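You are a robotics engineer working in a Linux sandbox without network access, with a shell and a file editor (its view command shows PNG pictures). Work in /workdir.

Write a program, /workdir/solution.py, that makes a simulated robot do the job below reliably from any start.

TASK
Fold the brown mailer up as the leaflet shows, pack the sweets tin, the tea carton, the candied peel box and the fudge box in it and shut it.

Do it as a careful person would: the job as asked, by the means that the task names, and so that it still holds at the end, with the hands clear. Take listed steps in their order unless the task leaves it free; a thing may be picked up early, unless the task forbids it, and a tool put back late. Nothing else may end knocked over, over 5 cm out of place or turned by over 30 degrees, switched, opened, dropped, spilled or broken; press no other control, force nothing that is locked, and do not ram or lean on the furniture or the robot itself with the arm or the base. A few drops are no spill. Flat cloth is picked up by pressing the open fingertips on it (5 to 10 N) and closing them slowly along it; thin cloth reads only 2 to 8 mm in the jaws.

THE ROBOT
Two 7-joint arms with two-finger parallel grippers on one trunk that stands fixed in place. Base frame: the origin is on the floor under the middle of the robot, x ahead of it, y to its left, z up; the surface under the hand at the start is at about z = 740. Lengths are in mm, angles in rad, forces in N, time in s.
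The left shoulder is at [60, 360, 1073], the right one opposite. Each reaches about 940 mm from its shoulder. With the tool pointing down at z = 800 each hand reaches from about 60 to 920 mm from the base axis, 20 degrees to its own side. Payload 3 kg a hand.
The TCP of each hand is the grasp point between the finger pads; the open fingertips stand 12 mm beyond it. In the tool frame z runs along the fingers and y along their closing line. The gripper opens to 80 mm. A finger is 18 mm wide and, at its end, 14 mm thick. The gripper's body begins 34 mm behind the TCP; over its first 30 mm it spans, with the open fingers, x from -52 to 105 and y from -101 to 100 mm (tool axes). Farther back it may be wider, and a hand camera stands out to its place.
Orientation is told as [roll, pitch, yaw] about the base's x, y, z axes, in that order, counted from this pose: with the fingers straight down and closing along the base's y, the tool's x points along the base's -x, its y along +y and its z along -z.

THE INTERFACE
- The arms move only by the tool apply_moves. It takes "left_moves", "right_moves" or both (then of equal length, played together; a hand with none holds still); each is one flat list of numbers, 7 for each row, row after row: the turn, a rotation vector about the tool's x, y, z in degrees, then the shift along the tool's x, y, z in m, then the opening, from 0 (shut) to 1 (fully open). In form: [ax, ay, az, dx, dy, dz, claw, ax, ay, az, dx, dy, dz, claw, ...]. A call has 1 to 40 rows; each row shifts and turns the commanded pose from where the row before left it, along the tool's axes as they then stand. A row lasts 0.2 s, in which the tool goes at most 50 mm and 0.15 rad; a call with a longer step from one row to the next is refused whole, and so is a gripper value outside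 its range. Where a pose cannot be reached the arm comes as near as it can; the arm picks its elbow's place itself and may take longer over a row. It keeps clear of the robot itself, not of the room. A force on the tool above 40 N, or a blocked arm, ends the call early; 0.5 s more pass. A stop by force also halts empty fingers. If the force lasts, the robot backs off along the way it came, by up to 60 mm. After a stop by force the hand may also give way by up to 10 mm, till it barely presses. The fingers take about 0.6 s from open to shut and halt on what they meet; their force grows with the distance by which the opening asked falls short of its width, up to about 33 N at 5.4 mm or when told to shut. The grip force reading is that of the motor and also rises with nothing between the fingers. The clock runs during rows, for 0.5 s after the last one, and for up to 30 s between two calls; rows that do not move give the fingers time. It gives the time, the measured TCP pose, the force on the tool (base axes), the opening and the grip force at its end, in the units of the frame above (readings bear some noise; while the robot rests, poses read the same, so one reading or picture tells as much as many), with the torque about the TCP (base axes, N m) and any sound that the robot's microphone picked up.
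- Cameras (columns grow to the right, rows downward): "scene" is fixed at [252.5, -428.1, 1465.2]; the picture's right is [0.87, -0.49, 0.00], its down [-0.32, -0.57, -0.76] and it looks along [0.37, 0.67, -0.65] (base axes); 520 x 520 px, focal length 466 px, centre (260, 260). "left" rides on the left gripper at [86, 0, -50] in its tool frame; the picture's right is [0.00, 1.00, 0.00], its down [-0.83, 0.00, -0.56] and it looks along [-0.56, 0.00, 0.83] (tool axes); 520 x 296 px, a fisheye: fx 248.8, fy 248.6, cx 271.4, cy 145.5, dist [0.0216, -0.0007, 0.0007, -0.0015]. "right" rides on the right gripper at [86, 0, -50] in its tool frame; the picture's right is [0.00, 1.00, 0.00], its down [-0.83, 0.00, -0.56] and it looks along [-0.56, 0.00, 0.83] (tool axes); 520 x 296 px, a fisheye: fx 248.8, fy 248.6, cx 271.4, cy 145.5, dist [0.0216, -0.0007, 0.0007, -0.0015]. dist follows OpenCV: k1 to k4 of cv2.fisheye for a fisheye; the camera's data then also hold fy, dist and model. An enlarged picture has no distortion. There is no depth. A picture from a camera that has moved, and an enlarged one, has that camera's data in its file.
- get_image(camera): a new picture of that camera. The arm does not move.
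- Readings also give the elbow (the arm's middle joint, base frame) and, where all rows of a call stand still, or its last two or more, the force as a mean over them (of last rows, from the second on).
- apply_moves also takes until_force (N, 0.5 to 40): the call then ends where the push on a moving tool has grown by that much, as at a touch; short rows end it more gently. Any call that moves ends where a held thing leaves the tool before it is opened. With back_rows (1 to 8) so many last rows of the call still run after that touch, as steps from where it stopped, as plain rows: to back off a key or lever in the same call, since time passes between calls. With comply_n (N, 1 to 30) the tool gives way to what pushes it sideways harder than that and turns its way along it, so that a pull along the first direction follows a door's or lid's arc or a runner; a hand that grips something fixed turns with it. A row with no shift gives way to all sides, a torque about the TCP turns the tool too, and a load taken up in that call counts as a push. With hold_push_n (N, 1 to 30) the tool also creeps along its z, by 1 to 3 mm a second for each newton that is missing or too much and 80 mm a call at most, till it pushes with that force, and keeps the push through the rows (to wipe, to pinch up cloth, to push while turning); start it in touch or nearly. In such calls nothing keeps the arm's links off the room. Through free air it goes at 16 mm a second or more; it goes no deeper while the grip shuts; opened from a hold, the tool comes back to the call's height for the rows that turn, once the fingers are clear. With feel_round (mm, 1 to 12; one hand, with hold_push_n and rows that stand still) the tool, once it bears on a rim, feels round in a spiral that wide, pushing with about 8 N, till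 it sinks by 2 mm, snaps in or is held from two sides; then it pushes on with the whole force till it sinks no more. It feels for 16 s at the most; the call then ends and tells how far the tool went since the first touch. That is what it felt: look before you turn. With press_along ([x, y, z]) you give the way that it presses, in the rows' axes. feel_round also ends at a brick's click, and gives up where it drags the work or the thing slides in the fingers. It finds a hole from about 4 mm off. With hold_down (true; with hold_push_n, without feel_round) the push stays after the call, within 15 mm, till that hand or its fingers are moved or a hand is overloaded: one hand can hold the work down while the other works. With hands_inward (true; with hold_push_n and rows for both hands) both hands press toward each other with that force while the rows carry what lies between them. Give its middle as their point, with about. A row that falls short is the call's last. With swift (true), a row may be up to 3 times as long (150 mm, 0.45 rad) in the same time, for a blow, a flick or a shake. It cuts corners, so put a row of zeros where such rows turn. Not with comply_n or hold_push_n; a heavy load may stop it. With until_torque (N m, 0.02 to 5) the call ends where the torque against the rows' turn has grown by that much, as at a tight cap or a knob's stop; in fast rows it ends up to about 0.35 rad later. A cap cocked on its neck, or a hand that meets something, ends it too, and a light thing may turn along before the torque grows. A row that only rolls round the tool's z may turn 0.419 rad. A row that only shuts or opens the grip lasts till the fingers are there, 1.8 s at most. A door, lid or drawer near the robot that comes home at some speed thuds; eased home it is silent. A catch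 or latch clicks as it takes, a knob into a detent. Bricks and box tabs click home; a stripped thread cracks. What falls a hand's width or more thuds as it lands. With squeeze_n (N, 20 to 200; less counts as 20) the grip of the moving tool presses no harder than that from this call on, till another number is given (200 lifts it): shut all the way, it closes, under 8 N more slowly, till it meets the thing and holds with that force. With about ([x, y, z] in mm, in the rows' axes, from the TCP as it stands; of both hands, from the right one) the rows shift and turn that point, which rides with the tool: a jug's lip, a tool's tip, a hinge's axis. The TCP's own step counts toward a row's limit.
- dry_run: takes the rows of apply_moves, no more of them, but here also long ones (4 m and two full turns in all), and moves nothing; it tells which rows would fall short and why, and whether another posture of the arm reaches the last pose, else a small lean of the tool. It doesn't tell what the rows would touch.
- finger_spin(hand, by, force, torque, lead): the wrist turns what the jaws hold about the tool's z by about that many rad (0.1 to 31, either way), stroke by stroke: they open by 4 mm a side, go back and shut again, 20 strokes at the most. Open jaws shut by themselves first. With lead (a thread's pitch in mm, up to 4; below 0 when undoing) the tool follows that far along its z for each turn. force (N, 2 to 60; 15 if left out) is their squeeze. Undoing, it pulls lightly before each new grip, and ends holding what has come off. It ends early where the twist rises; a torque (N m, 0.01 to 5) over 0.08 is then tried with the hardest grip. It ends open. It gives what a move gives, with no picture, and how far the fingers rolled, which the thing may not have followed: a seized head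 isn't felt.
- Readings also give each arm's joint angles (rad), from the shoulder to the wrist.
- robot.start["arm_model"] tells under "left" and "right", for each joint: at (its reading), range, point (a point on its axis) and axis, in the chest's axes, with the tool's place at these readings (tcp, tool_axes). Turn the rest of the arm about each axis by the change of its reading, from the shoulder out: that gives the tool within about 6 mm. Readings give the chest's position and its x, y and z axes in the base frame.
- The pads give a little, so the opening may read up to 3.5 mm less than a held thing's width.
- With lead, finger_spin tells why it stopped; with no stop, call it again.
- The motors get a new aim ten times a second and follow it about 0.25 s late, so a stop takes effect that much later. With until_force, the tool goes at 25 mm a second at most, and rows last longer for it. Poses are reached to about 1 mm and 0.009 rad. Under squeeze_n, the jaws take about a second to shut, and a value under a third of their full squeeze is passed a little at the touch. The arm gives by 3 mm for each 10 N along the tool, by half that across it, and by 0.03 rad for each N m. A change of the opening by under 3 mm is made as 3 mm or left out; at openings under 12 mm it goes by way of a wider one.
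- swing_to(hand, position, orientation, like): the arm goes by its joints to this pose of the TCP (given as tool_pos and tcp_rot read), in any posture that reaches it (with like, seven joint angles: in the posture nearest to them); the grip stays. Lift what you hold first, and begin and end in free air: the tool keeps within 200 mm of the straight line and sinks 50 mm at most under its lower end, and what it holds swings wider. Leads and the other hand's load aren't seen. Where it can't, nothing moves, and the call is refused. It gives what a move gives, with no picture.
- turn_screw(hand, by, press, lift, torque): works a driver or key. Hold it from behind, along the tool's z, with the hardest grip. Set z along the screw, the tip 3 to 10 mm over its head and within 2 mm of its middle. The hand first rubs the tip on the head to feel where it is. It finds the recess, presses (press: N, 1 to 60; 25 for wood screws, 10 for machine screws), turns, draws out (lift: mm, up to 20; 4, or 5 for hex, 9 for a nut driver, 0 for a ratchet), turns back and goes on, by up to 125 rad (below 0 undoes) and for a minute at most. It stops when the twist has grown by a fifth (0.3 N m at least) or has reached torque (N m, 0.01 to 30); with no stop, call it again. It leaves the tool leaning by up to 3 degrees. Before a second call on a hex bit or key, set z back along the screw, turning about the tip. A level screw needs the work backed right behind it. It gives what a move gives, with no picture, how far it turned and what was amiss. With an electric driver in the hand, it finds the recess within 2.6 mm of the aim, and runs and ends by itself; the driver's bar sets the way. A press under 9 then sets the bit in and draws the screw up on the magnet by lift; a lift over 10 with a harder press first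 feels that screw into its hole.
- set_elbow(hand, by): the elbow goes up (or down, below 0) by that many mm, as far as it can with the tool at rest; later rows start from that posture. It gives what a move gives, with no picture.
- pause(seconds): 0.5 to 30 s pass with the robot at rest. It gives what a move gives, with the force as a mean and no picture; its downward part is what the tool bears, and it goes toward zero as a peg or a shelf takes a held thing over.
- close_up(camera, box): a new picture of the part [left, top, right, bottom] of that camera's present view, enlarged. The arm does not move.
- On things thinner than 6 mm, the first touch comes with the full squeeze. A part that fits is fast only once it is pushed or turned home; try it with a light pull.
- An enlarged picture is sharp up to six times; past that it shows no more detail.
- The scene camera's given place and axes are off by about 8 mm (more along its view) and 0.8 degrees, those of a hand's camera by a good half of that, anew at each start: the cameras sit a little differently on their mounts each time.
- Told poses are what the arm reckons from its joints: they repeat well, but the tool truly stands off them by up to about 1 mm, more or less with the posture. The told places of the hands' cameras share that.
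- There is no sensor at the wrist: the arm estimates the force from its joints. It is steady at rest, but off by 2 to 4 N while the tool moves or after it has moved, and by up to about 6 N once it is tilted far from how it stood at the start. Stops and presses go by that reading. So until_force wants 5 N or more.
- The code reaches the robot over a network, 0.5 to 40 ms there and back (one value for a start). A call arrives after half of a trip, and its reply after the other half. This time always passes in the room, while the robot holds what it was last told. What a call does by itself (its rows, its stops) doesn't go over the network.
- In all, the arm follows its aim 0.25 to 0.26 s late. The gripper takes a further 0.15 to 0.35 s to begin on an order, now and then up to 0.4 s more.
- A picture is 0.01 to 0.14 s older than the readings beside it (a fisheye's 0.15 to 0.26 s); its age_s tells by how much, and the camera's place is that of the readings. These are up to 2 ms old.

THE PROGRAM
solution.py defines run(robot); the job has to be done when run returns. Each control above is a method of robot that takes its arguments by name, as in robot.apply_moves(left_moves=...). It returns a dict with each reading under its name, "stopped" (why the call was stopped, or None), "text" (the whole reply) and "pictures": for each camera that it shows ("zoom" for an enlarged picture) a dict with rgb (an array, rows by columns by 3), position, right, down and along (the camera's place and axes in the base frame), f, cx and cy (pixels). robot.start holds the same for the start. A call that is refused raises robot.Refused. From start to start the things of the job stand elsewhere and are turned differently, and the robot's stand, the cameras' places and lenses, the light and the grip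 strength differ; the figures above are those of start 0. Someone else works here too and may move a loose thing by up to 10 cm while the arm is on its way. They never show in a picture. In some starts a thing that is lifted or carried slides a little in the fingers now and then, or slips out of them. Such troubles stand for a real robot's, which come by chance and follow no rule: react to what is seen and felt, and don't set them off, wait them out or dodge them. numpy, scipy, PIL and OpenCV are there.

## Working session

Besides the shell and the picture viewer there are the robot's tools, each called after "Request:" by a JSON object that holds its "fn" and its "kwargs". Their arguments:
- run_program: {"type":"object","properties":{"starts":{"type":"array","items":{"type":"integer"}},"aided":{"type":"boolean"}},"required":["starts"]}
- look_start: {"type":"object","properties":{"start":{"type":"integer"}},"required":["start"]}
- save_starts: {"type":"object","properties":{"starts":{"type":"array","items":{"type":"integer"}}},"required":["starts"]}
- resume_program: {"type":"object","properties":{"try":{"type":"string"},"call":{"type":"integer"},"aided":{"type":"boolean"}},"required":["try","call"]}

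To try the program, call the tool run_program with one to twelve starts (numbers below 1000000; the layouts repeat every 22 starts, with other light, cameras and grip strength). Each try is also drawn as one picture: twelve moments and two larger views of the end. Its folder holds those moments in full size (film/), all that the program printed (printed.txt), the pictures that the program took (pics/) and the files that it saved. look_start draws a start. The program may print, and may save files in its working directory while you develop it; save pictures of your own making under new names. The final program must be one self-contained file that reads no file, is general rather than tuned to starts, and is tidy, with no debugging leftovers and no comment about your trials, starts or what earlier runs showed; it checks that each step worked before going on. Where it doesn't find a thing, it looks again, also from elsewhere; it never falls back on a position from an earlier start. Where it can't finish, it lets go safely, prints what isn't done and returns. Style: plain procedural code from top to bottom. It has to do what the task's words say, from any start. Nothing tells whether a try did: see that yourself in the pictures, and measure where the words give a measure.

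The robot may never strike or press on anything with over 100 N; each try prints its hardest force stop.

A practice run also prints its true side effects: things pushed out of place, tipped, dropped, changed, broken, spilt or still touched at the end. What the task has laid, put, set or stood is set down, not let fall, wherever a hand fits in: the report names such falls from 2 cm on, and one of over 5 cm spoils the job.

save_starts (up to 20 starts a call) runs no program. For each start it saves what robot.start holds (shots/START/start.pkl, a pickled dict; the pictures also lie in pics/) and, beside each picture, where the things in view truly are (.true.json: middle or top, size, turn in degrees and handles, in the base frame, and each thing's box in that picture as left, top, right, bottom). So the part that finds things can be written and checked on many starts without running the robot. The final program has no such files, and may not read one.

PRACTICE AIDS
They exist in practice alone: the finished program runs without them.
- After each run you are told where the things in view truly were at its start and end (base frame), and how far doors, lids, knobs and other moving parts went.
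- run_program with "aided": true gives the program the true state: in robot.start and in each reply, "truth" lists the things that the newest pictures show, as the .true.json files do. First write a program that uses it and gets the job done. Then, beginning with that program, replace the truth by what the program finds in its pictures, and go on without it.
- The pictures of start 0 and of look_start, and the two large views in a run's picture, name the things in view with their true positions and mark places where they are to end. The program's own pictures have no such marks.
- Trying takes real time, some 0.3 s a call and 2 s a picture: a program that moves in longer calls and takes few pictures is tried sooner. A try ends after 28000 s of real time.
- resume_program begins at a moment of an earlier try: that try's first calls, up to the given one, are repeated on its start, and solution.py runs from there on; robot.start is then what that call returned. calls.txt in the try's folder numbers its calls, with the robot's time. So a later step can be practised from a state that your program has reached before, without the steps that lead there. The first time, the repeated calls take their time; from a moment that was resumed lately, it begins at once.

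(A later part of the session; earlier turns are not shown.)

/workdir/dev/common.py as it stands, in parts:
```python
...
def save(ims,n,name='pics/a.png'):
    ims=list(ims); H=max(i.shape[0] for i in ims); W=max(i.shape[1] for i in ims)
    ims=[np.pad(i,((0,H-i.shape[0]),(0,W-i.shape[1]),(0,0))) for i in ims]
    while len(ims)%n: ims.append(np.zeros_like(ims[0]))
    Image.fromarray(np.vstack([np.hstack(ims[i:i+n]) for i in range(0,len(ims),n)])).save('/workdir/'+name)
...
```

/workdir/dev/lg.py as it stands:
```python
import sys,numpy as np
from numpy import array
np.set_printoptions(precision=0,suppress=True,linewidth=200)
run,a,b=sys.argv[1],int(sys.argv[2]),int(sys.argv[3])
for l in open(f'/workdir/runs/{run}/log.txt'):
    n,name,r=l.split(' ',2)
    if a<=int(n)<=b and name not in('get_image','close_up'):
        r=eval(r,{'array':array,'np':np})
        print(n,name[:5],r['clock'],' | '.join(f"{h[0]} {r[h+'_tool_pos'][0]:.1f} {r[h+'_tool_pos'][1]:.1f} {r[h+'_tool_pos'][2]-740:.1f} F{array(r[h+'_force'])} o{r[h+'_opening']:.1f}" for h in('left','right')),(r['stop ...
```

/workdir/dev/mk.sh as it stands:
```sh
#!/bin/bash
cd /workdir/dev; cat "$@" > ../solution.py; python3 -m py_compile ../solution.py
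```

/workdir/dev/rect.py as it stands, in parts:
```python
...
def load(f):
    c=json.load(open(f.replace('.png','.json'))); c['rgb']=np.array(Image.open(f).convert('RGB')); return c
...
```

```bash
cd /workdir && python3 dev/lg.py 100_start31 439 466; tail -12 runs/100_start31/looks.txt | cut -c1-220; cat > dev/pv.py <<'E'
import sys,pickle,numpy as np
from PIL import Image, ImageDraw
run=sys.argv[1]; a,b=map(int,sys.argv[2:4]); d=pickle.load(open(f'/workdir/runs/{run}/shots.pkl','rb'))
sh=[s for s in d['shots'] if a<=s['n']<=b][:12]
W=Image.new('RGB',(1560,330*((len(sh)+2)//3)))
for i,s in enumerate(sh):
    im=Image.fromarray(s['picture']['rgb']); im.thumbnail((520,330)); ImageDraw.Draw(im).text((4,4),f"{s['n']} {s['camera']}",fill=(255,0,0)); W.paste(im,((i%3)*520,(i//3)*330))
W.save('/workdir/pics/a.png')
E
python3 dev/pv.py 100_start31 436 470
```

```text
439 swing 753.9 l 490.5 316.5 240.9 F[-0.  0.  0.] o79.6 | r 377.6 -120.0 240.9 F[ 1. -0. -1.] o79.6  
440 swing 756.0 l 490.5 316.7 241.0 F[0. 0. 0.] o79.6 | r 415.9 50.7 281.6 F[-0. -1.  1.] o79.6  
441 apply 757.9 l 490.3 316.7 241.3 F[ 0. -0.  0.] o79.6 | r 415.1 51.0 128.1 F[-2.  0. 12.] o39.6  
442 pause 758.9 l 490.4 316.9 241.1 F[ 0. -0.  0.] o79.6 | r 415.3 50.7 127.7 F[-2.  0. 10.] o39.6  
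445 apply 765.1 l 490.1 316.5 241.4 F[-0. -0.  0.] o79.6 | r 423.7 71.0 74.6 F[-3. -8. 28.] o39.6  
446 apply 766.4 l 490.2 316.5 241.2 F[-0. -0.  0.] o79.6 | r 421.9 71.7 71.0 F[-3. -7. 25.] o0.0  
447 apply 767.7 l 490.7 316.7 240.9 F[-0. -0. -0.] o79.6 | r 415.7 51.7 116.9 F[ 1.  0. -1.] o0.0  
448 apply 769.5 l 490.3 316.9 480.4 F[ 0. -0. -1.] o79.6 | r 415.9 51.9 117.0 F[ 0.  1. -1.] o0.0  
449 swing 771.9 l 316.7 391.9 240.3 F[-1. -1. -1.] o79.6 | r 415.9 51.9 117.0 F[ 0.  1. -0.] o0.0  
450 swing 774.2 l 316.6 391.8 240.7 F[-1. -1. -2.] o79.6 | r 455.6 -44.6 240.6 F[ 0.  1. -1.] o0.0  
451 apply 775.7 l 316.6 391.9 240.7 F[-1. -1. -2.] o79.6 | r 455.6 -44.5 240.7 F[ 1.  1. -1.] o79.9  
452 pause 776.7 l 316.6 391.9 240.7 F[-1. -1. -2.] o79.6 | r 455.6 -44.5 240.7 F[ 0.  1. -1.] o79.9  
456 swing 781.6 l 540.4 74.4 362.5 F[ 0. -1.  0.] o79.6 | r 455.6 -44.6 240.7 F[ 0.  0. -0.] o79.9  
457 apply 783.3 l 540.1 74.7 282.4 F[-0. -0. -0.] o37.8 | r 455.4 -44.4 240.9 F[-0.  1.  0.] o79.9  
458 pause 784.3 l 540.5 74.6 282.6 F[ 0. -1. -0.] o37.8 | r 455.6 -44.6 240.7 F[ 0.  0. -0.] o79.9  
461 apply 785.4 l 542.0 74.9 233.0 F[ 0. -0. -0.] o37.8 | r 455.4 -44.5 240.8 F[ 0. -1. -1.] o79.9  
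462 apply 789.0 l 520.9 73.4 186.4 F[-1. -0.  6.] o38.9 | r 455.4 -44.6 240.8 F[ 0. -1. -2.] o79.9 stopped in row 14 (left hand): 
463 apply 790.4 l 511.7 74.1 245.1 F[ 0. -0. -1.] o52.9 | r 455.7 -44.6 240.7 F[ 0. -1. -2.] o79.9  
464 swing 791.7 l 511.7 73.9 245.2 F[ 0. -0. -1.] o52.9 | r 453.2 -151.0 240.8 F[-1. -0. -1.] o79.9  
465 swing 794.0 l 453.3 299.7 240.4 F[-1. -1. -1.] o52.9 | r 452.7 -150.6 240.7 F[-1. -0.  0.] o79.9  
466 apply 795.5 l 453.4 299.7 240.5 F[-1. -2. -1.] o79.9 | r 452.7 -150.8 240.7 F[-1. -0.  0.] o79.9  
2 [425 t=725] q0.71 (478.1,88.0,-103.3) fw=89 lfe=90 rfe=90 bw=90 lbe=90 rbe=90 low=90 lwt=80 liw=100 row=90 rwt=80 riw=100 lw=96 rw=100 c0  | off 0.9,0.4,-0.3 rw!93
3 [438 t=748] q0.71 (485.1,86.1,-103.9) fw=89 lfe=90 rfe=90 bw=90 lbe=90 rbe=90 low=90 lwt=80 liw=100 row=90 rwt=80 riw=100 lw=97 rw=99 t=50 c0  | off 0.9,0.3,0.1
2 [444 t=759] q0.45 (486.5,86.5,-104.6) fw=89 lfe=90 rfe=90 bw=90 lbe=90 rbe=90 low=90 lwt=80 liw=100 row=90 rwt=80 riw=100 lw=97 rw=89 t=50 c0  | off -0.6,0.3,-0.6 tilt 5 t!124 l!9
3 [455 t=777] q0.74 (503.0,74.6,-90.0) fw=89 lfe=90 rfe=90 bw=90 lbe=90 rbe=90 low=90 lwt=80 liw=100 row=90 rwt=80 riw=100 lw=98 rw=98 t=53 c0  | off 1.4,-0.0,-0.0 rw!74
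2 [460 t=784] q0.73 (503.2,75.2,-90.0) fw=89 lfe=90 rfe=90 bw=90 lbe=90 rbe=90 low=90 lwt=80 liw=100 row=90 rwt=80 riw=100 lw=100 rw=99 t=54 c0  | off 0.8,0.2,-0.0 rw!74
3 [470 t=796] q0.66 (503.6,75.4,-89.4) fw=89 lfe=90 rfe=90 bw=90 lbe=90 rbe=90 l=8 low=90 lwt=80 liw=100 row=90 rwt=80 riw=100 lw=99 rw=98 t=72 c0  | off 0.6,0.5,-0.4 rw!78 rwt!93
2 [475 t=804] q0.58 (504.3,74.7,-89.9) fw=89 lfe=90 rfe=90 bw=90 lbe=90 rbe=90 l=9 low=90 lwt=80 liw=100 row=90 rwt=80 riw=100 lw=98 rw=98 t=71 c0  | off 1.3,1.3,-0.9 rw!78 rwt!93
3 [492 t=832] q0.67 (468.8,205.1,-83.2) fw=89 lfe=90 rfe=90 bw=90 lbe=90 rbe=90 low=90 lwt=80 liw=100 row=90 rwt=80 riw=100 lw=96 rw=98 t=80 c0  | off -1.1,-0.1,0.8 rw!77
2 [498 t=856] q0.64 (468.9,204.9,-82.8) fw=89 lfe=90 rfe=90 bw=90 lbe=90 rbe=90 low=90 lwt=80 liw=100 row=90 rwt=80 riw=100 lw=95 rw=102 t=81 c0  | off -0.9,-0.0,1.2 rw!77
3 [514 t=881] q0.73 (401.9,100.9,-90.3) fw=89 lfe=90 rfe=90 bw=90 lbe=90 rbe=90 low=90 lwt=80 liw=100 row=90 rwt=80 riw=100 lw=96 rw=98 t=83 c0  | off -1.9,-1.2,0.7 rw!77 rwt!94
2 [520 t=906] q0.69 (403.1,99.5,-90.9) fw=89 lfe=90 rfe=90 bw=90 lbe=90 rbe=90 low=90 lwt=80 liw=100 row=90 rwt=80 riw=100 lw=97 rw=99 t=83 c0  | off -0.5,0.1,0.1 rw!77 rwt!94 riw!86
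3 [538 t=934] q0.60 (360.6,98.8,-89.9) fw=89 lfe=90 rfe=90 bw=90 lbe=90 rbe=90 l=8 low=90 lwt=80 liw=100 row=90 rwt=80 riw=100 lw=96 rw=98 t=82 c0  | off 1.2,-0.4,0.1 rw!76 rwt!94 riw!86
```

View /workdir/pics/a.png

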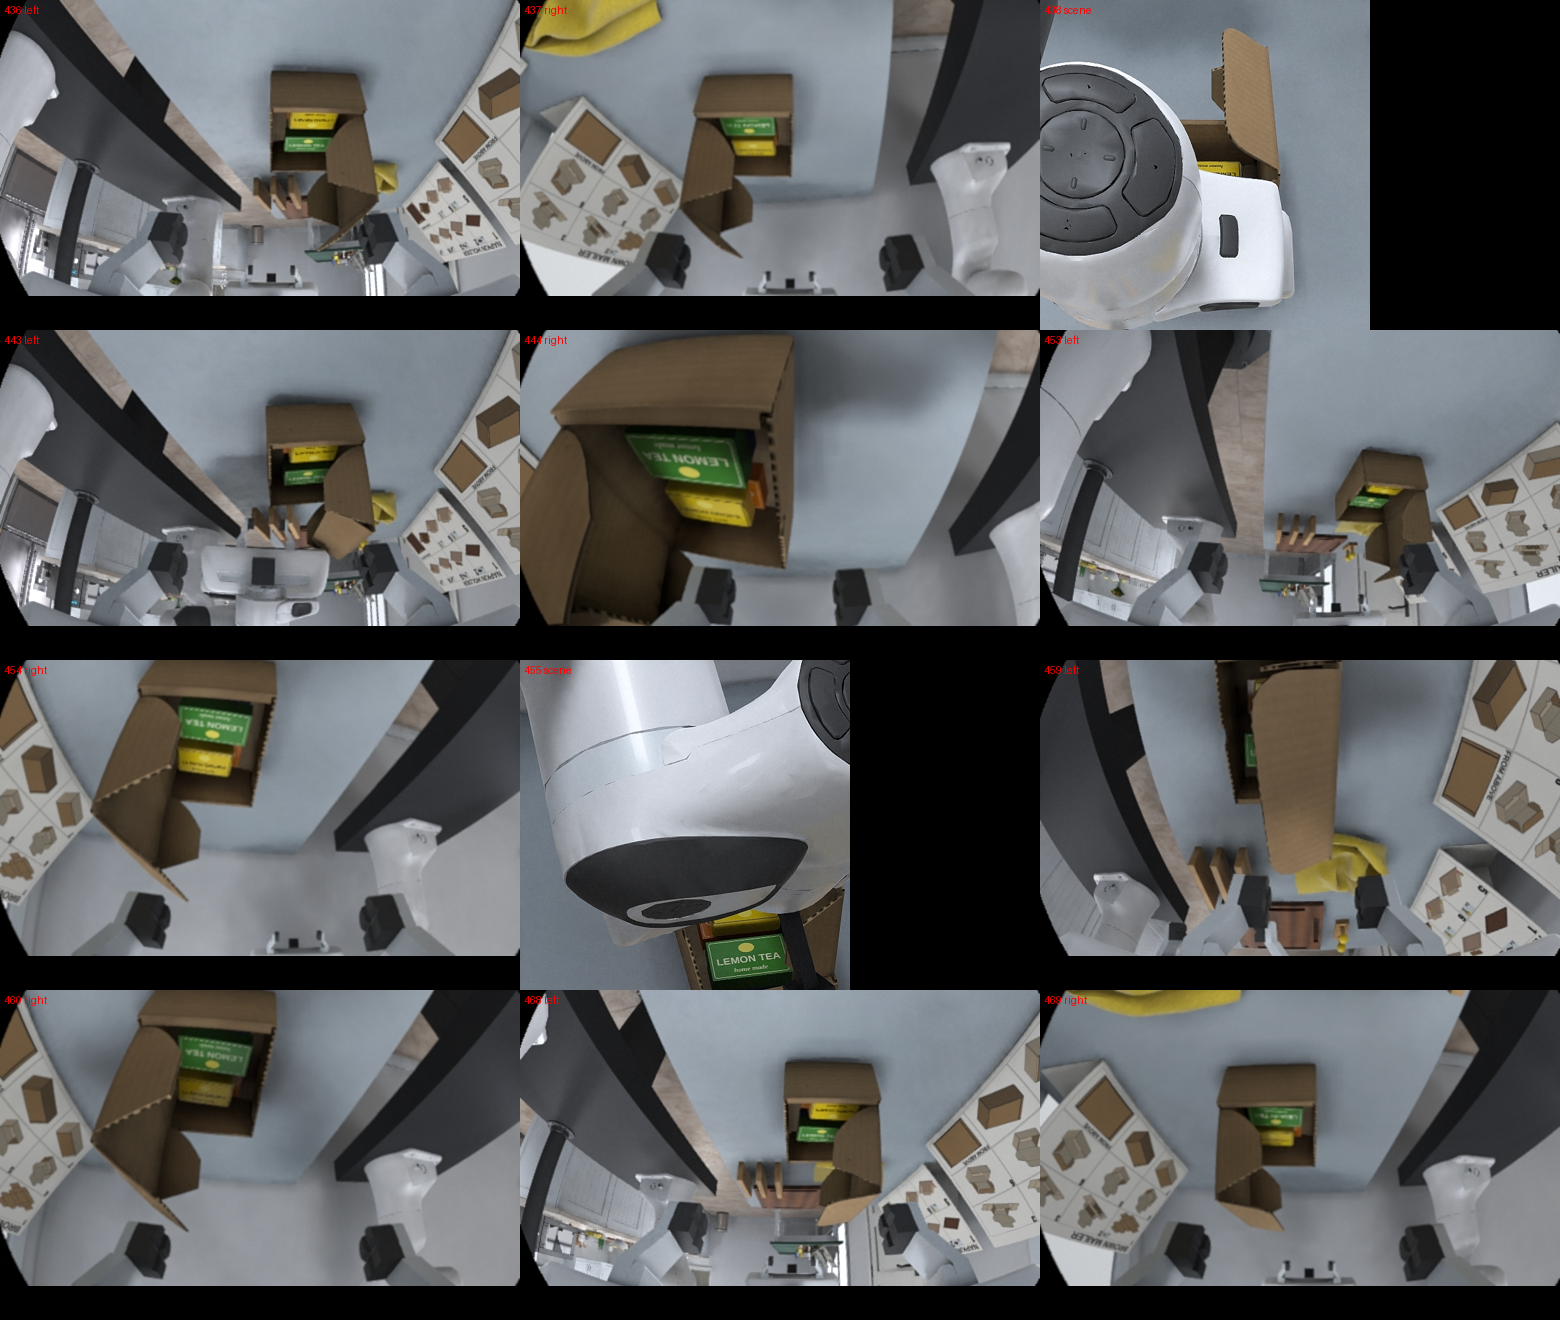

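```bash
cd /workdir; ls; wc -l src/*.py; cat mk.sh
```

```text
__pycache__
dev
mk.sh
pics
runs
shots
solution.py
src
start0
  249 src/a_head.py
  278 src/b_arms.py
  242 src/c_see.py
  152 src/d_room.py
  420 src/e_strokes.py
  291 src/f_plan.py
   82 src/g_look.py
  239 src/h_pack.py
   45 src/y_main.py
 1998 total
#!/bin/bash
cd /workdir; cat src/[a-y]_*.py > solution.py; for f in "$@"; do cat dev/$f.py >> solution.py; done; python3 -m py_compile solution.py
```

```bash
cd /workdir; cat src/a_head.py src/b_arms.py
```

```text
"""Folds the brown mailer as its leaflet shows, packs the four goods in it and shuts it.

Lengths are in mm and angles in degrees, but for the arms' joints (rad). The mailer's frame has its origin
on the table under the middle of its base, x toward its right side wall, y toward its lid and z up.
"""
from collections import namedtuple
from itertools import product
from types import SimpleNamespace

import cv2
import numpy as np
from scipy import ndimage
from scipy.spatial import cKDTree
from scipy.spatial.transform import Rotation

TABLE = 740.0
HANDS = ('left', 'right')
CAMERAS = ('left', 'right', 'scene')
OTHER = {'left': 'right', 'right': 'left'}
SIDE = {'left': -1, 'right': 1}
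DOWN = np.diag([-1.0, 1.0, -1.0])

# Length, width and height of each of the goods, and its colour as log(red / green), log(blue / green).
GOODS = {
    'sweets tin': ((70, 46, 20), (0.12, -1.1)),
    'tea carton': ((76, 46, 20), (-0.40, -0.55)),
    'candied peel box': ((76, 44, 19), (0.42, -0.50)),
    'fudge box': ((72, 44, 20), (-0.27, 0.30)),
}
TABLE_HUE = np.array([-0.045, 0.03])
CARD_HUE = np.array([0.16, -0.255])
# The map of the table: its ranges along the table's x and y, and the size of a cell.
MAP = (-300, 800), (-700, 900), 4

# The flat blank. Each panel has a parent, a point and the axis of its crease, and an outline.
PANELS = {
    'base': (None, (0, 0), (0, 0), [(-93, -59), (93, -59), (93, 59), (-93, 59)]),
    'front wall': ('base', (0, -59), (-1, 0), [(-90, -120.5), (90, -120.5), (90, -59), (-90, -59)]),
    'back wall': ('base', (0, 59), (1, 0), [(-90, 59), (90, 59), (90, 122), (-90, 122)]),
    'lid': ('back wall', (0, 122), (1, 0), [(-82, 122), (82, 122), (82, 237), (-82, 237)]),
    'tuck': ('lid', (0, 237), (1, 0), [(-77.5, 237), (77.5, 237), (77.5, 272), (71, 288), (55, 294),
                                       (-55, 294), (-71, 288), (-77.5, 272)]),
}
RIGHT_PANELS = {
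    'front ear': ('front wall', 90, [(90, -118.5), (118, -116.5), (143.5, -103), (143.5, -65), (140, -61.5),
                                     (90, -61.5)]),
    'back ear': ('back wall', 90, [(90, 61.5), (140, 61.5), (143.5, 65), (143.5, 104), (118, 117.5), (90, 120)]),
    'outer wall': ('base', 93, [(93, -60.5), (156, -60.5), (156, 60.5), (93, 60.5)]),
    'wall top': ('outer wall', 156, [(156, -58), (163, -58), (163, 58), (156, 58)]),
    'inner wall': ('wall top', 163, [(163, -56), (222, -53), (222, 53), (163, 56)]),
    'wing': ('lid', 82, [(82, 124), (93, 142), (102, 152), (114, 162), (135.5, 174), (135.5, 212), (82, 231)]),
}
PANELS.update({
    f'{hand} {name}': (f'{hand} {parent}' if parent in RIGHT_PANELS else parent, (side * x, 0), (0, -side),
                       [(side * u, v) for u, v in outline][::side])
    for hand, side in SIDE.items() for name, (parent, x, outline) in RIGHT_PANELS.items()})

# Where a shut finger fits into the corners of the blank's right side, with the way out; and the pairs that enclose it.
CORNERS = {'front': ((153.7, -75.7), -45), 'back': ((153.7, 75.7), 45), 'tuck': ((87.7, 252.2), 45)}
CORNER_PAIRS = [('front', 'back'), ('back', 'front'), ('front', 'tuck'), ('tuck', 'front')]
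# What the opening reads with one layer of card in the fingers, and with a side wall that is rolled over.
CARD, DOUBLE_WALL = (1.2, 5.5), (7, 20)

Pose = namedtuple('Pose', 'T gap')
# A stroke may end with a pause or with a check of the opening. It may be left out once the tabs have clicked, and it
# may feel for the table, so that the later ones pass just over it.
Stroke = namedtuple('Stroke', 'paths step pause holds till_click feels', defaults=(0, None, False, False))
# A step names its creases, each with the least, the usual and the greatest angle at which it then rests.
Step = namedtuple('Step', 'name strokes hands creases')
S = SimpleNamespace()


class Trouble(Exception):
    """A step did not go as it should."""


class Slip(Trouble):
    """What a hand held has left its fingers."""


# ---------------------------------------------------------------- geometry

def cs(angle):
    return np.cos(np.radians(angle)), np.sin(np.radians(angle))


def turn(axis, angle):
    """Rotation matrix about a unit axis."""
    c, s = cs(angle)
    x, y, z = axis
    cross = np.array([[0, -z, y], [z, 0, -x], [-y, x, 0]])
    return np.eye(3) + s * cross + (1 - c) * cross @ cross


def rx(angle):
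    return turn((1, 0, 0), angle)


def ry(angle):
    return turn((0, 1, 0), angle)


def rz(angle):
    return turn((0, 0, 1), angle)


def frame(rotation, origin):
    T = np.eye(4)
    T[:3, :3], T[:3, 3] = rotation, origin
    return T


def flat(x, y, yaw):
    """A frame that lies on the table."""
    return frame(rz(yaw), (x, y, TABLE))


def heading(T):
    return np.degrees(np.arctan2(T[1, 0], T[0, 0]))


def pivot(point, rotation):
    point = np.array(point, float)
    return frame(rotation, point - rotation @ point)


def carry(T, points):
    return np.asarray(points, float) @ T[:3, :3].T + T[:3, 3]


def seen_from(T, points):
    return (np.asarray(points, float) - T[:3, 3]) @ T[:3, :3]


def unit(vectors):
    return vectors / (np.linalg.norm(vectors, axis=-1, keepdims=True) + 1e-9)


def wrap(angle, period=360):
    return (angle + period / 2) % period - period / 2


def blend(A, B, t):
    spin = Rotation.from_matrix(A[:3, :3].T @ B[:3, :3]).as_rotvec()
    return frame(A[:3, :3] @ Rotation.from_rotvec(spin * t).as_matrix(), A[:3, 3] * (1 - t) + B[:3, 3] * t)


def steps_between(A, B, step, spin):
    angle = np.arccos(np.clip((np.trace(A[:3, :3].T @ B[:3, :3]) - 1) / 2, -1, 1))
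    return max(1, int(np.ceil(max(np.linalg.norm(A[:3, 3] - B[:3, 3]) / step, angle / spin) - 1e-3)))


def slab(outline, half):
    """A flat piece: points along its outline with their tangents, and the half planes of its hull."""
    corners = np.array(outline, float)
    points, tangents = [], []
    for a, b in zip(corners, np.roll(corners, -1, 0)):
        n = max(1, int(np.linalg.norm(b - a) / 5))
        points += [[*(a + (b - a) * (i + 0.5) / n), half] for i in range(n)]
        tangents += [[*unit(b - a), 0]] * n
    hull = cv2.convexHull(corners.astype(np.float32))[:, 0].astype(float)
    normals = unit(np.roll(hull, -1, 0) - hull)[:, ::-1] * (1, -1)
    return SimpleNamespace(points=np.array(points), tangents=np.array(tangents), half=half, corners=corners,
                           normals=normals, limits=(normals * hull).sum(1))


SLABS = {name: slab(panel[3], 1.5) for name, panel in PANELS.items()}
SLABS.update({name: slab(np.array([(-1, -1), (1, -1), (1, 1), (-1, 1)]) * size[:2] / 2, size[2] / 2)
              for name, (size, _) in GOODS.items()})


def tilt(state):
    """While the back crease is only a little bent, the lid stays on the table and the base tips up instead."""
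    angle = state.get('back wall', 0)
    return pivot((0, 59, 1.5), rx(-angle * (angle < 25)))


def pieces(state):
    """The frames of a thing's flat pieces. A state holds its name, its place and its creases' angles."""
    root = frame(rz(state['yaw']), (state['x'], state['y'], TABLE + state.get('z', 0)))
    if state['name'] in GOODS:
        return {state['name']: root}
    frames = {}
    for name, (parent, point, axis, _) in PANELS.items():
        frames[name] = frames[parent] if parent else root @ tilt(state)
        if state.get(name):
            frames[name] = frames[name] @ pivot((*point, 1.5), turn((*axis, 0), state[name]))
    return frames


def place(state=None):
    """The frame under a thing; the mailer's if none is named."""
    state = state or S.mailer
    return flat(state['x'], state['y'], state['yaw'])


def surface(state, spacing=14):
    """Points spread over a thing's flat pieces."""
    clouds = []
    for name, T in pieces(state).items():
        piece = SLABS[name]
        low, high = piece.corners.min(0), piece.corners.max(0)
        inner = np.mgrid[low[0]:high[0]:spacing, low[1]:high[1]:spacing].reshape(2, -1).T
        inner = inner[(inner @ piece.normals.T < piece.limits).all(1)]
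        clouds.append(carry(T, np.vstack([piece.points[::2], np.c_[inner, np.full(len(inner), piece.half)]])))
    return np.vstack(clouds)


def tips(x, y, z, yaw=0, tx=0, ty=0, gap=0):
    """A hand's pose by the middle between its fingertips, in the mailer's frame.

    At yaw 0 its camera is toward the front and the fingers close along x; tx leans it to the front, ty to the right.
    """
    R = rx(tx) @ ry(ty) @ rz(yaw + 90) @ DOWN
    return Pose(frame(R, np.array([x, y, z]) - 12 * R[:, 2]), gap)


def moved(T, pose):
    return Pose(T @ pose.T, pose.gap)


def shifted(pose, x=0, y=0, z=0):
    return moved(frame(np.eye(3), (x, y, z)), pose)


def backed(pose, distance):
    return Pose(pose.T @ frame(np.eye(3), (0, 0, -distance)), pose.gap)


def opened(pose, gap):
    return Pose(pose.T, gap)


def within(T):
    """Turns poses that are given in the frame T into poses in the mailer's frame."""
    return np.linalg.inv(place()) @ T


def dense(path, step=30, spin=0.12):
    poses = path[:1]
    for a, b in zip(path, path[1:]):
        poses += between(a, b, steps_between(a.T, b.T, step, spin))
    return poses


def between(a, b, count):
    return [Pose(blend(a.T, b.T, t), a.gap + (b.gap - a.gap) * t) for t in np.arange(1, count + 1) / count]


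# ---------------------------------------------------------------- the arms

def load_arms(start):
    S.arms = {}
    for hand in HANDS:
        arm = SimpleNamespace(**{key: np.array(value, float) for key, value in start['arm_model'][hand].items()})
        arm.axis = unit(arm.axis)
        arm.cross = np.cross(np.eye(3), arm.axis[:, None])
        arm.tool_axes = Rotation.from_matrix(arm.tool_axes.T).as_matrix()
        arm.point, arm.tcp = arm.point + start['chest position'], arm.tcp + start['chest position']
        S.arms[hand] = arm


def forward(hand, joints):
    """For rows of joint angles: the tool's axes and place, and each joint's point and axis."""
    arm = S.arms[hand]
    angles = (joints - arm.at)[..., None, None]
    turns = np.eye(3) + np.sin(angles) * arm.cross + (1 - np.cos(angles)) * (arm.cross @ arm.cross)
    R, t = np.tile(np.eye(3), (len(joints), 1, 1)), np.zeros((len(joints), 3))
    points, axes = np.zeros((2, len(joints), 7, 3))
    for i in range(7):
        points[:, i], axes[:, i] = R @ arm.point[i] + t, R @ arm.axis[i]
        R = R @ turns[:, i]
        t = points[:, i] - R @ arm.point[i]
    tcp = R @ arm.tcp + t
    slope = np.concatenate([np.cross(axes, tcp[:, None] - points) / 1000, axes], 2)
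    return SimpleNamespace(R=R @ arm.tool_axes, tcp=tcp, points=points, axes=axes, slope=slope)


def follow(hand, joints, T, rounds=3):
    """Takes postures to a nearby pose by the least change. Gives them with their shape and what error is left."""
    for _ in range(rounds):
        shape = forward(hand, joints)
        error = np.c_[(T[:3, 3] - shape.tcp) / 1000, 0.5 * np.cross(shape.R, T[:3, :3], axis=-2).sum(2)]
        normal = shape.slope.transpose(0, 2, 1) @ shape.slope + 1e-4 * np.eye(6)
        joints = joints + np.clip((shape.slope @ np.linalg.solve(normal, error[..., None]))[..., 0], -0.5, 0.5)
    return joints, shape, np.linalg.norm(error, axis=1)


def postures(hand, T):
    """The arm's elbow-up postures for one pose."""
    arm = S.arms[hand]
    bearing = np.arctan2(*(T[:2, 3] - arm.point[0, :2])[::-1])
    roll = wrap(SIDE[hand] * (bearing - np.arctan2(-T[1, 0], -T[0, 0])) + np.pi / 4, 2 * np.pi) - np.pi / 4
    joints = np.tile([SIDE[hand] * bearing, 0.5, 0, 2.1, 0, 0.8, roll], (2, 1))
    shape = forward(hand, joints)
    for pose in dense([Pose(frame(shape.R[0], shape.tcp[0]), 0), Pose(T, 0)], 50, 0.15):
        joints = follow(hand, joints, pose.T, 2)[0]
    low, high = arm.range.T
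    found, way, going = [], np.outer((1, -1), np.eye(7)[0]), np.ones(2, bool)
    for _ in range(28):
        joints, shape, error = follow(hand, joints, T)
        going &= shape.points[:, 3, 2] > 1100
        turned = wrap(joints - (low + high) / 2, 2 * np.pi) + (low + high) / 2
        found += list(turned[going & (error < 3e-3) & (np.minimum(turned - low, high - turned) > 0.03).all(1)])
        idle = np.linalg.svd(shape.slope)[0][..., -1]
        way = idle * np.sign((idle * way).sum(1, keepdims=True))
        joints = joints + 0.25 * way
    return np.array(found).reshape(-1, 7)


def hand_balls(R, tcp, gap):
    """Balls that cover a hand: their middles and radii."""
    balls = [(0, k * (gap / 2 + out), up, radius) for k in (-1, 1) for out, up, radius in ((7, 10, 10), (13, 32, 14))]
    balls += [(0, y, up, radius) for y in (-76, -38, 0, 38, 76) for up, radius in ((73, 28), (100, 31))]
    balls += [(89, 0, 78, 24), (58, 0, 110, 22), (-41, 0, 76, 20), (-36, 36, 146, 30), (-36, -36, 146, 30)]
    balls = np.array(balls + [(0, 0, up, 48) for up in (160, 205, 255)])
    local = balls[:, :3] * (1, 1, -1) + (0, 0, 12)
    return local @ np.swapaxes(R, -1, -2) + tcp[..., None, :], balls[:, 3]


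def arm_balls(hand, shape):
    """Balls that cover an arm from the middle of its upper arm to its wrist."""
    shoulder, elbow, wrist = (shape.points[:, i] for i in (1, 3, 5))
    along, bracket = unit(elbow - wrist), SIDE[hand] * shape.axes[:, 5]
    balls = [((shoulder + 2 * elbow) / 3, 70), (elbow + 45 * shape.axes[:, 3], 68), (elbow - 45 * shape.axes[:, 3], 68)]
    balls += [(wrist + up * along + out * bracket, radius) for up, out, radius in (
        (300, 0, 62), (220, 0, 60), (150, 65, 42), (80, 82, 38), (0, 70, 52), (0, 0, 54))]
    return np.stack([ball[0] for ball in balls], 1), np.array([ball[1] for ball in balls], float)


def whole_arm(hand, shape, gap):
    parts = arm_balls(hand, shape), hand_balls(shape.R, shape.tcp, gap)
    return np.concatenate([part[0] for part in parts], 1), np.concatenate([part[1] for part in parts])


def joints_now(hand):
    return np.array([S.reply[f'{hand}_joint angles']])


def arm_now(hand):
    middles, radii = whole_arm(hand, forward(hand, joints_now(hand)), S.gap[hand])
    return middles[0], radii


def on_map(distance, points):
    """A map's values under the given points."""
    cells = (seen_from(S.table, points)[..., :2] - (MAP[0][0], MAP[1][0])) / MAP[2] + 0.5
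    return distance[tuple(np.moveaxis(np.clip(cells, 0, np.array(distance.shape) - 1).astype(int), -1, 0))]


def room_gap(points, layers=None):
    """How far points are from the wall and from what stands on the table."""
    gap = np.full(points.shape[:-1], 300.0)
    for height, distance in (layer for name, layer in S.layers.items() if not layers or name in layers):
        gap = np.minimum(gap, np.hypot(on_map(distance, points), np.maximum(0, points[..., 2] - TABLE - height)))
    return gap


def crowding(hand, mailer=None, company=True):
    """A function that tells for rows of balls how far they cut into the margin that all else should be given."""
    card = cKDTree(surface(mailer or S.mailer))
    others, other_radii = arm_now(OTHER[hand])

    def depth(middles, radii):
        gaps = [room_gap(middles), room_gap(middles, ['wall']) - radii / 3, card.query(middles)[0],
                middles[..., 2] - TABLE + 10]
        if company:
            gaps.append((np.linalg.norm(middles[..., None, :] - others, axis=-1) - other_radii).min(-1) - 18)
        return np.maximum(0, 28 + radii - np.min(gaps, 0)).max(-1)
    return depth


def strain(hand, joints, path, depth):
    """For each starting posture, the worst that a path in the base frame asks of the arm. Under 1 is easy."""
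    low, high = S.arms[hand].range.T
    worst = np.zeros(len(joints))
    for pose in path:
        before = joints
        joints, shape, error = follow(hand, joints, pose.T)
        elbow = shape.points[:, 3]
        inward = np.minimum(170 + SIDE[hand] * elbow[:, 1], 330 - np.hypot(elbow[:, 0], elbow[:, 1]))
        costs = (40 * (np.maximum(0, 0.3 - np.minimum(joints - low, high - joints)) ** 2).sum(1),
                 10 * np.maximum(0, np.abs(joints - before).max(1) - 0.2), 400 * np.maximum(0, error - 0.003),
                 10 * np.maximum(0, 0.75 - joints[:, 3]) ** 2,
                 (np.maximum(0, inward) / 70) ** 2, (np.maximum(0, 1130 - elbow[:, 2]) / 80) ** 2,
                 (np.maximum(0, -SIDE[hand] * elbow[:, 1] - 430) / 90) ** 2,
                 (depth(*arm_balls(hand, shape)) / 15) ** 2)
        worst = np.maximum(worst, sum(costs))
    return worst


def ranked_postures(hand, path, mailer=None, company=True):
    """The postures in which the arm can begin a path, each with its strain, the easiest first."""
    poses = dense([moved(place(mailer), pose) for pose in path])
    joints = postures(hand, poses[0].T)
    if not len(joints):
        return []
    costs = strain(hand, joints, poses, crowding(hand, mailer, company))
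    return sorted(zip(costs, joints), key=lambda option: option[0])


def ease(hand, path, mailer=None, company=True):
    options = ranked_postures(hand, path, mailer, company)
    return options[0][0] if options else np.inf


def measured(hand):
    R = Rotation.from_euler('xyz', S.reply[f'{hand}_tcp_rot']).as_matrix() @ DOWN
    return frame(R, S.reply[f'{hand}_tool_pos'])


def here(hand):
    """The pose that the hand was last told, in the mailer's frame."""
    return Pose(within(S.aim[hand]), S.gap[hand])


def wait(seconds):
    S.reply = S.robot.pause(seconds=seconds)


def row(a, b):
    change = np.linalg.inv(a.T) @ b.T
    spin = Rotation.from_matrix(change[:3, :3]).as_rotvec(degrees=True)
    return [float(v) for v in (*spin, *change[:3, 3] / 1000, np.clip(b.gap / 80, 0, 1))]


def move(paths, step=40, spin=0.14, touch=None):
    """Takes hands along their paths together, step mm a row. With touch (N), tells whether one met something."""
    poses = {hand: [Pose(S.aim[hand], S.gap[hand])] for hand in paths}
    for i in range(max(map(len, paths.values()))):
        goals = {hand: moved(place(), path[min(i, len(path) - 1)]) for hand, path in paths.items()}
        count = max(steps_between(poses[hand][-1].T, goals[hand].T, step, spin) for hand in paths)
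        for hand in paths:
            poses[hand] += between(poses[hand][-1], goals[hand], count)
    S.working = hand
    for first in range(0, len(poses[hand]) - 1, 40):
        part = {hand: poses[hand][first:first + 41] for hand in paths}
        rows = {f'{hand}_moves': sum(map(row, part[hand], part[hand][1:]), []) for hand in paths}
        S.reply = S.robot.apply_moves(**rows, **({'until_force': touch} if touch else {}))
        S.clicks += str(S.reply.get('heard')).count('click')
        for hand in paths:
            S.aim[hand], S.gap[hand] = part[hand][-1]
        if S.reply['stopped']:
            return halt(part)
        for hand in paths:
            short = np.linalg.norm(measured(hand)[:3, 3] - S.aim[hand][:3, 3])
            if short > 6 + 0.7 * np.linalg.norm(S.reply[f'{hand}_force']):
                S.aim[hand] = measured(hand)
                raise Trouble(f'the {hand} hand fell short by {short:.0f} mm')
    return False


def halt(poses):
    """Takes note of where a call was stopped. A touch that was asked for is no trouble."""
    why = S.reply['stopped']
    touched = 'as was asked' in why
    for hand in HANDS:
        S.aim[hand] = measured(hand)
        if hand in poses:
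            nearest = min(dense(poses[hand], 0.5), key=lambda p: np.linalg.norm((p.T - S.aim[hand])[:3, 3]))
            S.gap[hand] = nearest.gap
            if touched:
                S.aim[hand] = nearest.T
    if touched:
        return True
    raise (Slip if 'left the tool' in why else Trouble)(why.split(';')[0])


def grip(hand, gap=0):
    """Opens or shuts the fingers in place. Gives the opening that they reach."""
    move({hand: [opened(here(hand), gap)] * 2})
    return S.reply[f'{hand}_opening']


def climb(hand, joints, T, heights):
    """The postures that an arm takes as its tool goes straight up, and how far it can go."""
    steps = [joints]
    low, high = S.arms[hand].range.T
    for height in heights[1:]:
        joints, _, error = follow(hand, joints, frame(np.eye(3), (0, 0, height)) @ T)
        if error[0] > 0.004 or (np.minimum(joints - low, high - joints) < 0.05).any():
            break
        steps.append(joints)
    return np.vstack(steps)


def routes(hand, goal, T, gap, depth):
    """Ways from here to a posture: up, across by the joints and down. Each with its cost and its two heights."""
    heights = np.arange(0, 281, 40)
    ends = climb(hand, joints_now(hand), S.aim[hand], heights), climb(hand, goal[None], T, heights)
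    near = [depth(*whole_arm(hand, forward(hand, end), width)) for end, width in zip(ends, (S.gap[hand], gap))]
    allowed = max(near[0][0], near[1][0])
    for i in range(0, len(ends[0]), 2):
        for j in range(0, len(ends[1]), 2):
            across = np.linspace(ends[0][i], ends[1][j], 4 + int(np.abs(ends[0][i] - ends[1][j]).max() / 0.08))
            worst = depth(*whole_arm(hand, forward(hand, across), S.gap[hand]))
            lifts = max(near[0][:i + 1].max(), near[1][:j + 1].max())
            unavoidable = np.linspace(near[0].min(), near[1].min(), len(across))
            cost = (max(0, (worst - unavoidable).max(), lifts - allowed) / 12) ** 2 + worst.mean() / 8
            yield cost + 0.02 * (i + j) + 0.04 * np.abs(across[-1] - across[0]).sum(), heights[i], heights[j], ends[1][j]


def stage(hand, path, company=True, limit=12):
    """Brings a hand to the beginning of a path, in the posture that suits the whole of it."""
    T, depth = place() @ path[0].T, crowding(hand)
    options = [(cost + route[0], *route[1:]) for cost, joints in ranked_postures(hand, path, None, company)[:6]
               if cost < limit for route in routes(hand, joints, T, path[0].gap, depth)]
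    for cost, rise, drop, joints in sorted(options, key=lambda option: option[0])[:4]:
        if cost > limit + 8:
            break
        if rise:
            move({hand: [shifted(here(hand), z=rise)]}, 48)
        top = frame(np.eye(3), (0, 0, drop)) @ T
        try:
            S.reply = S.robot.swing_to(hand=hand, position=top[:3, 3].tolist(), like=joints.tolist(),
                                       orientation=Rotation.from_matrix(top[:3, :3] @ DOWN).as_euler('xyz').tolist())
        except S.robot.Refused:
            continue
        S.aim[hand] = top
        if S.reply['stopped']:
            halt({})
        if drop or S.gap[hand] != path[0].gap:
            move({hand: [opened(here(hand), path[0].gap), path[0]]}, 48)
        return
    raise Trouble(f'the {hand} hand has no clear way to its next place')
```

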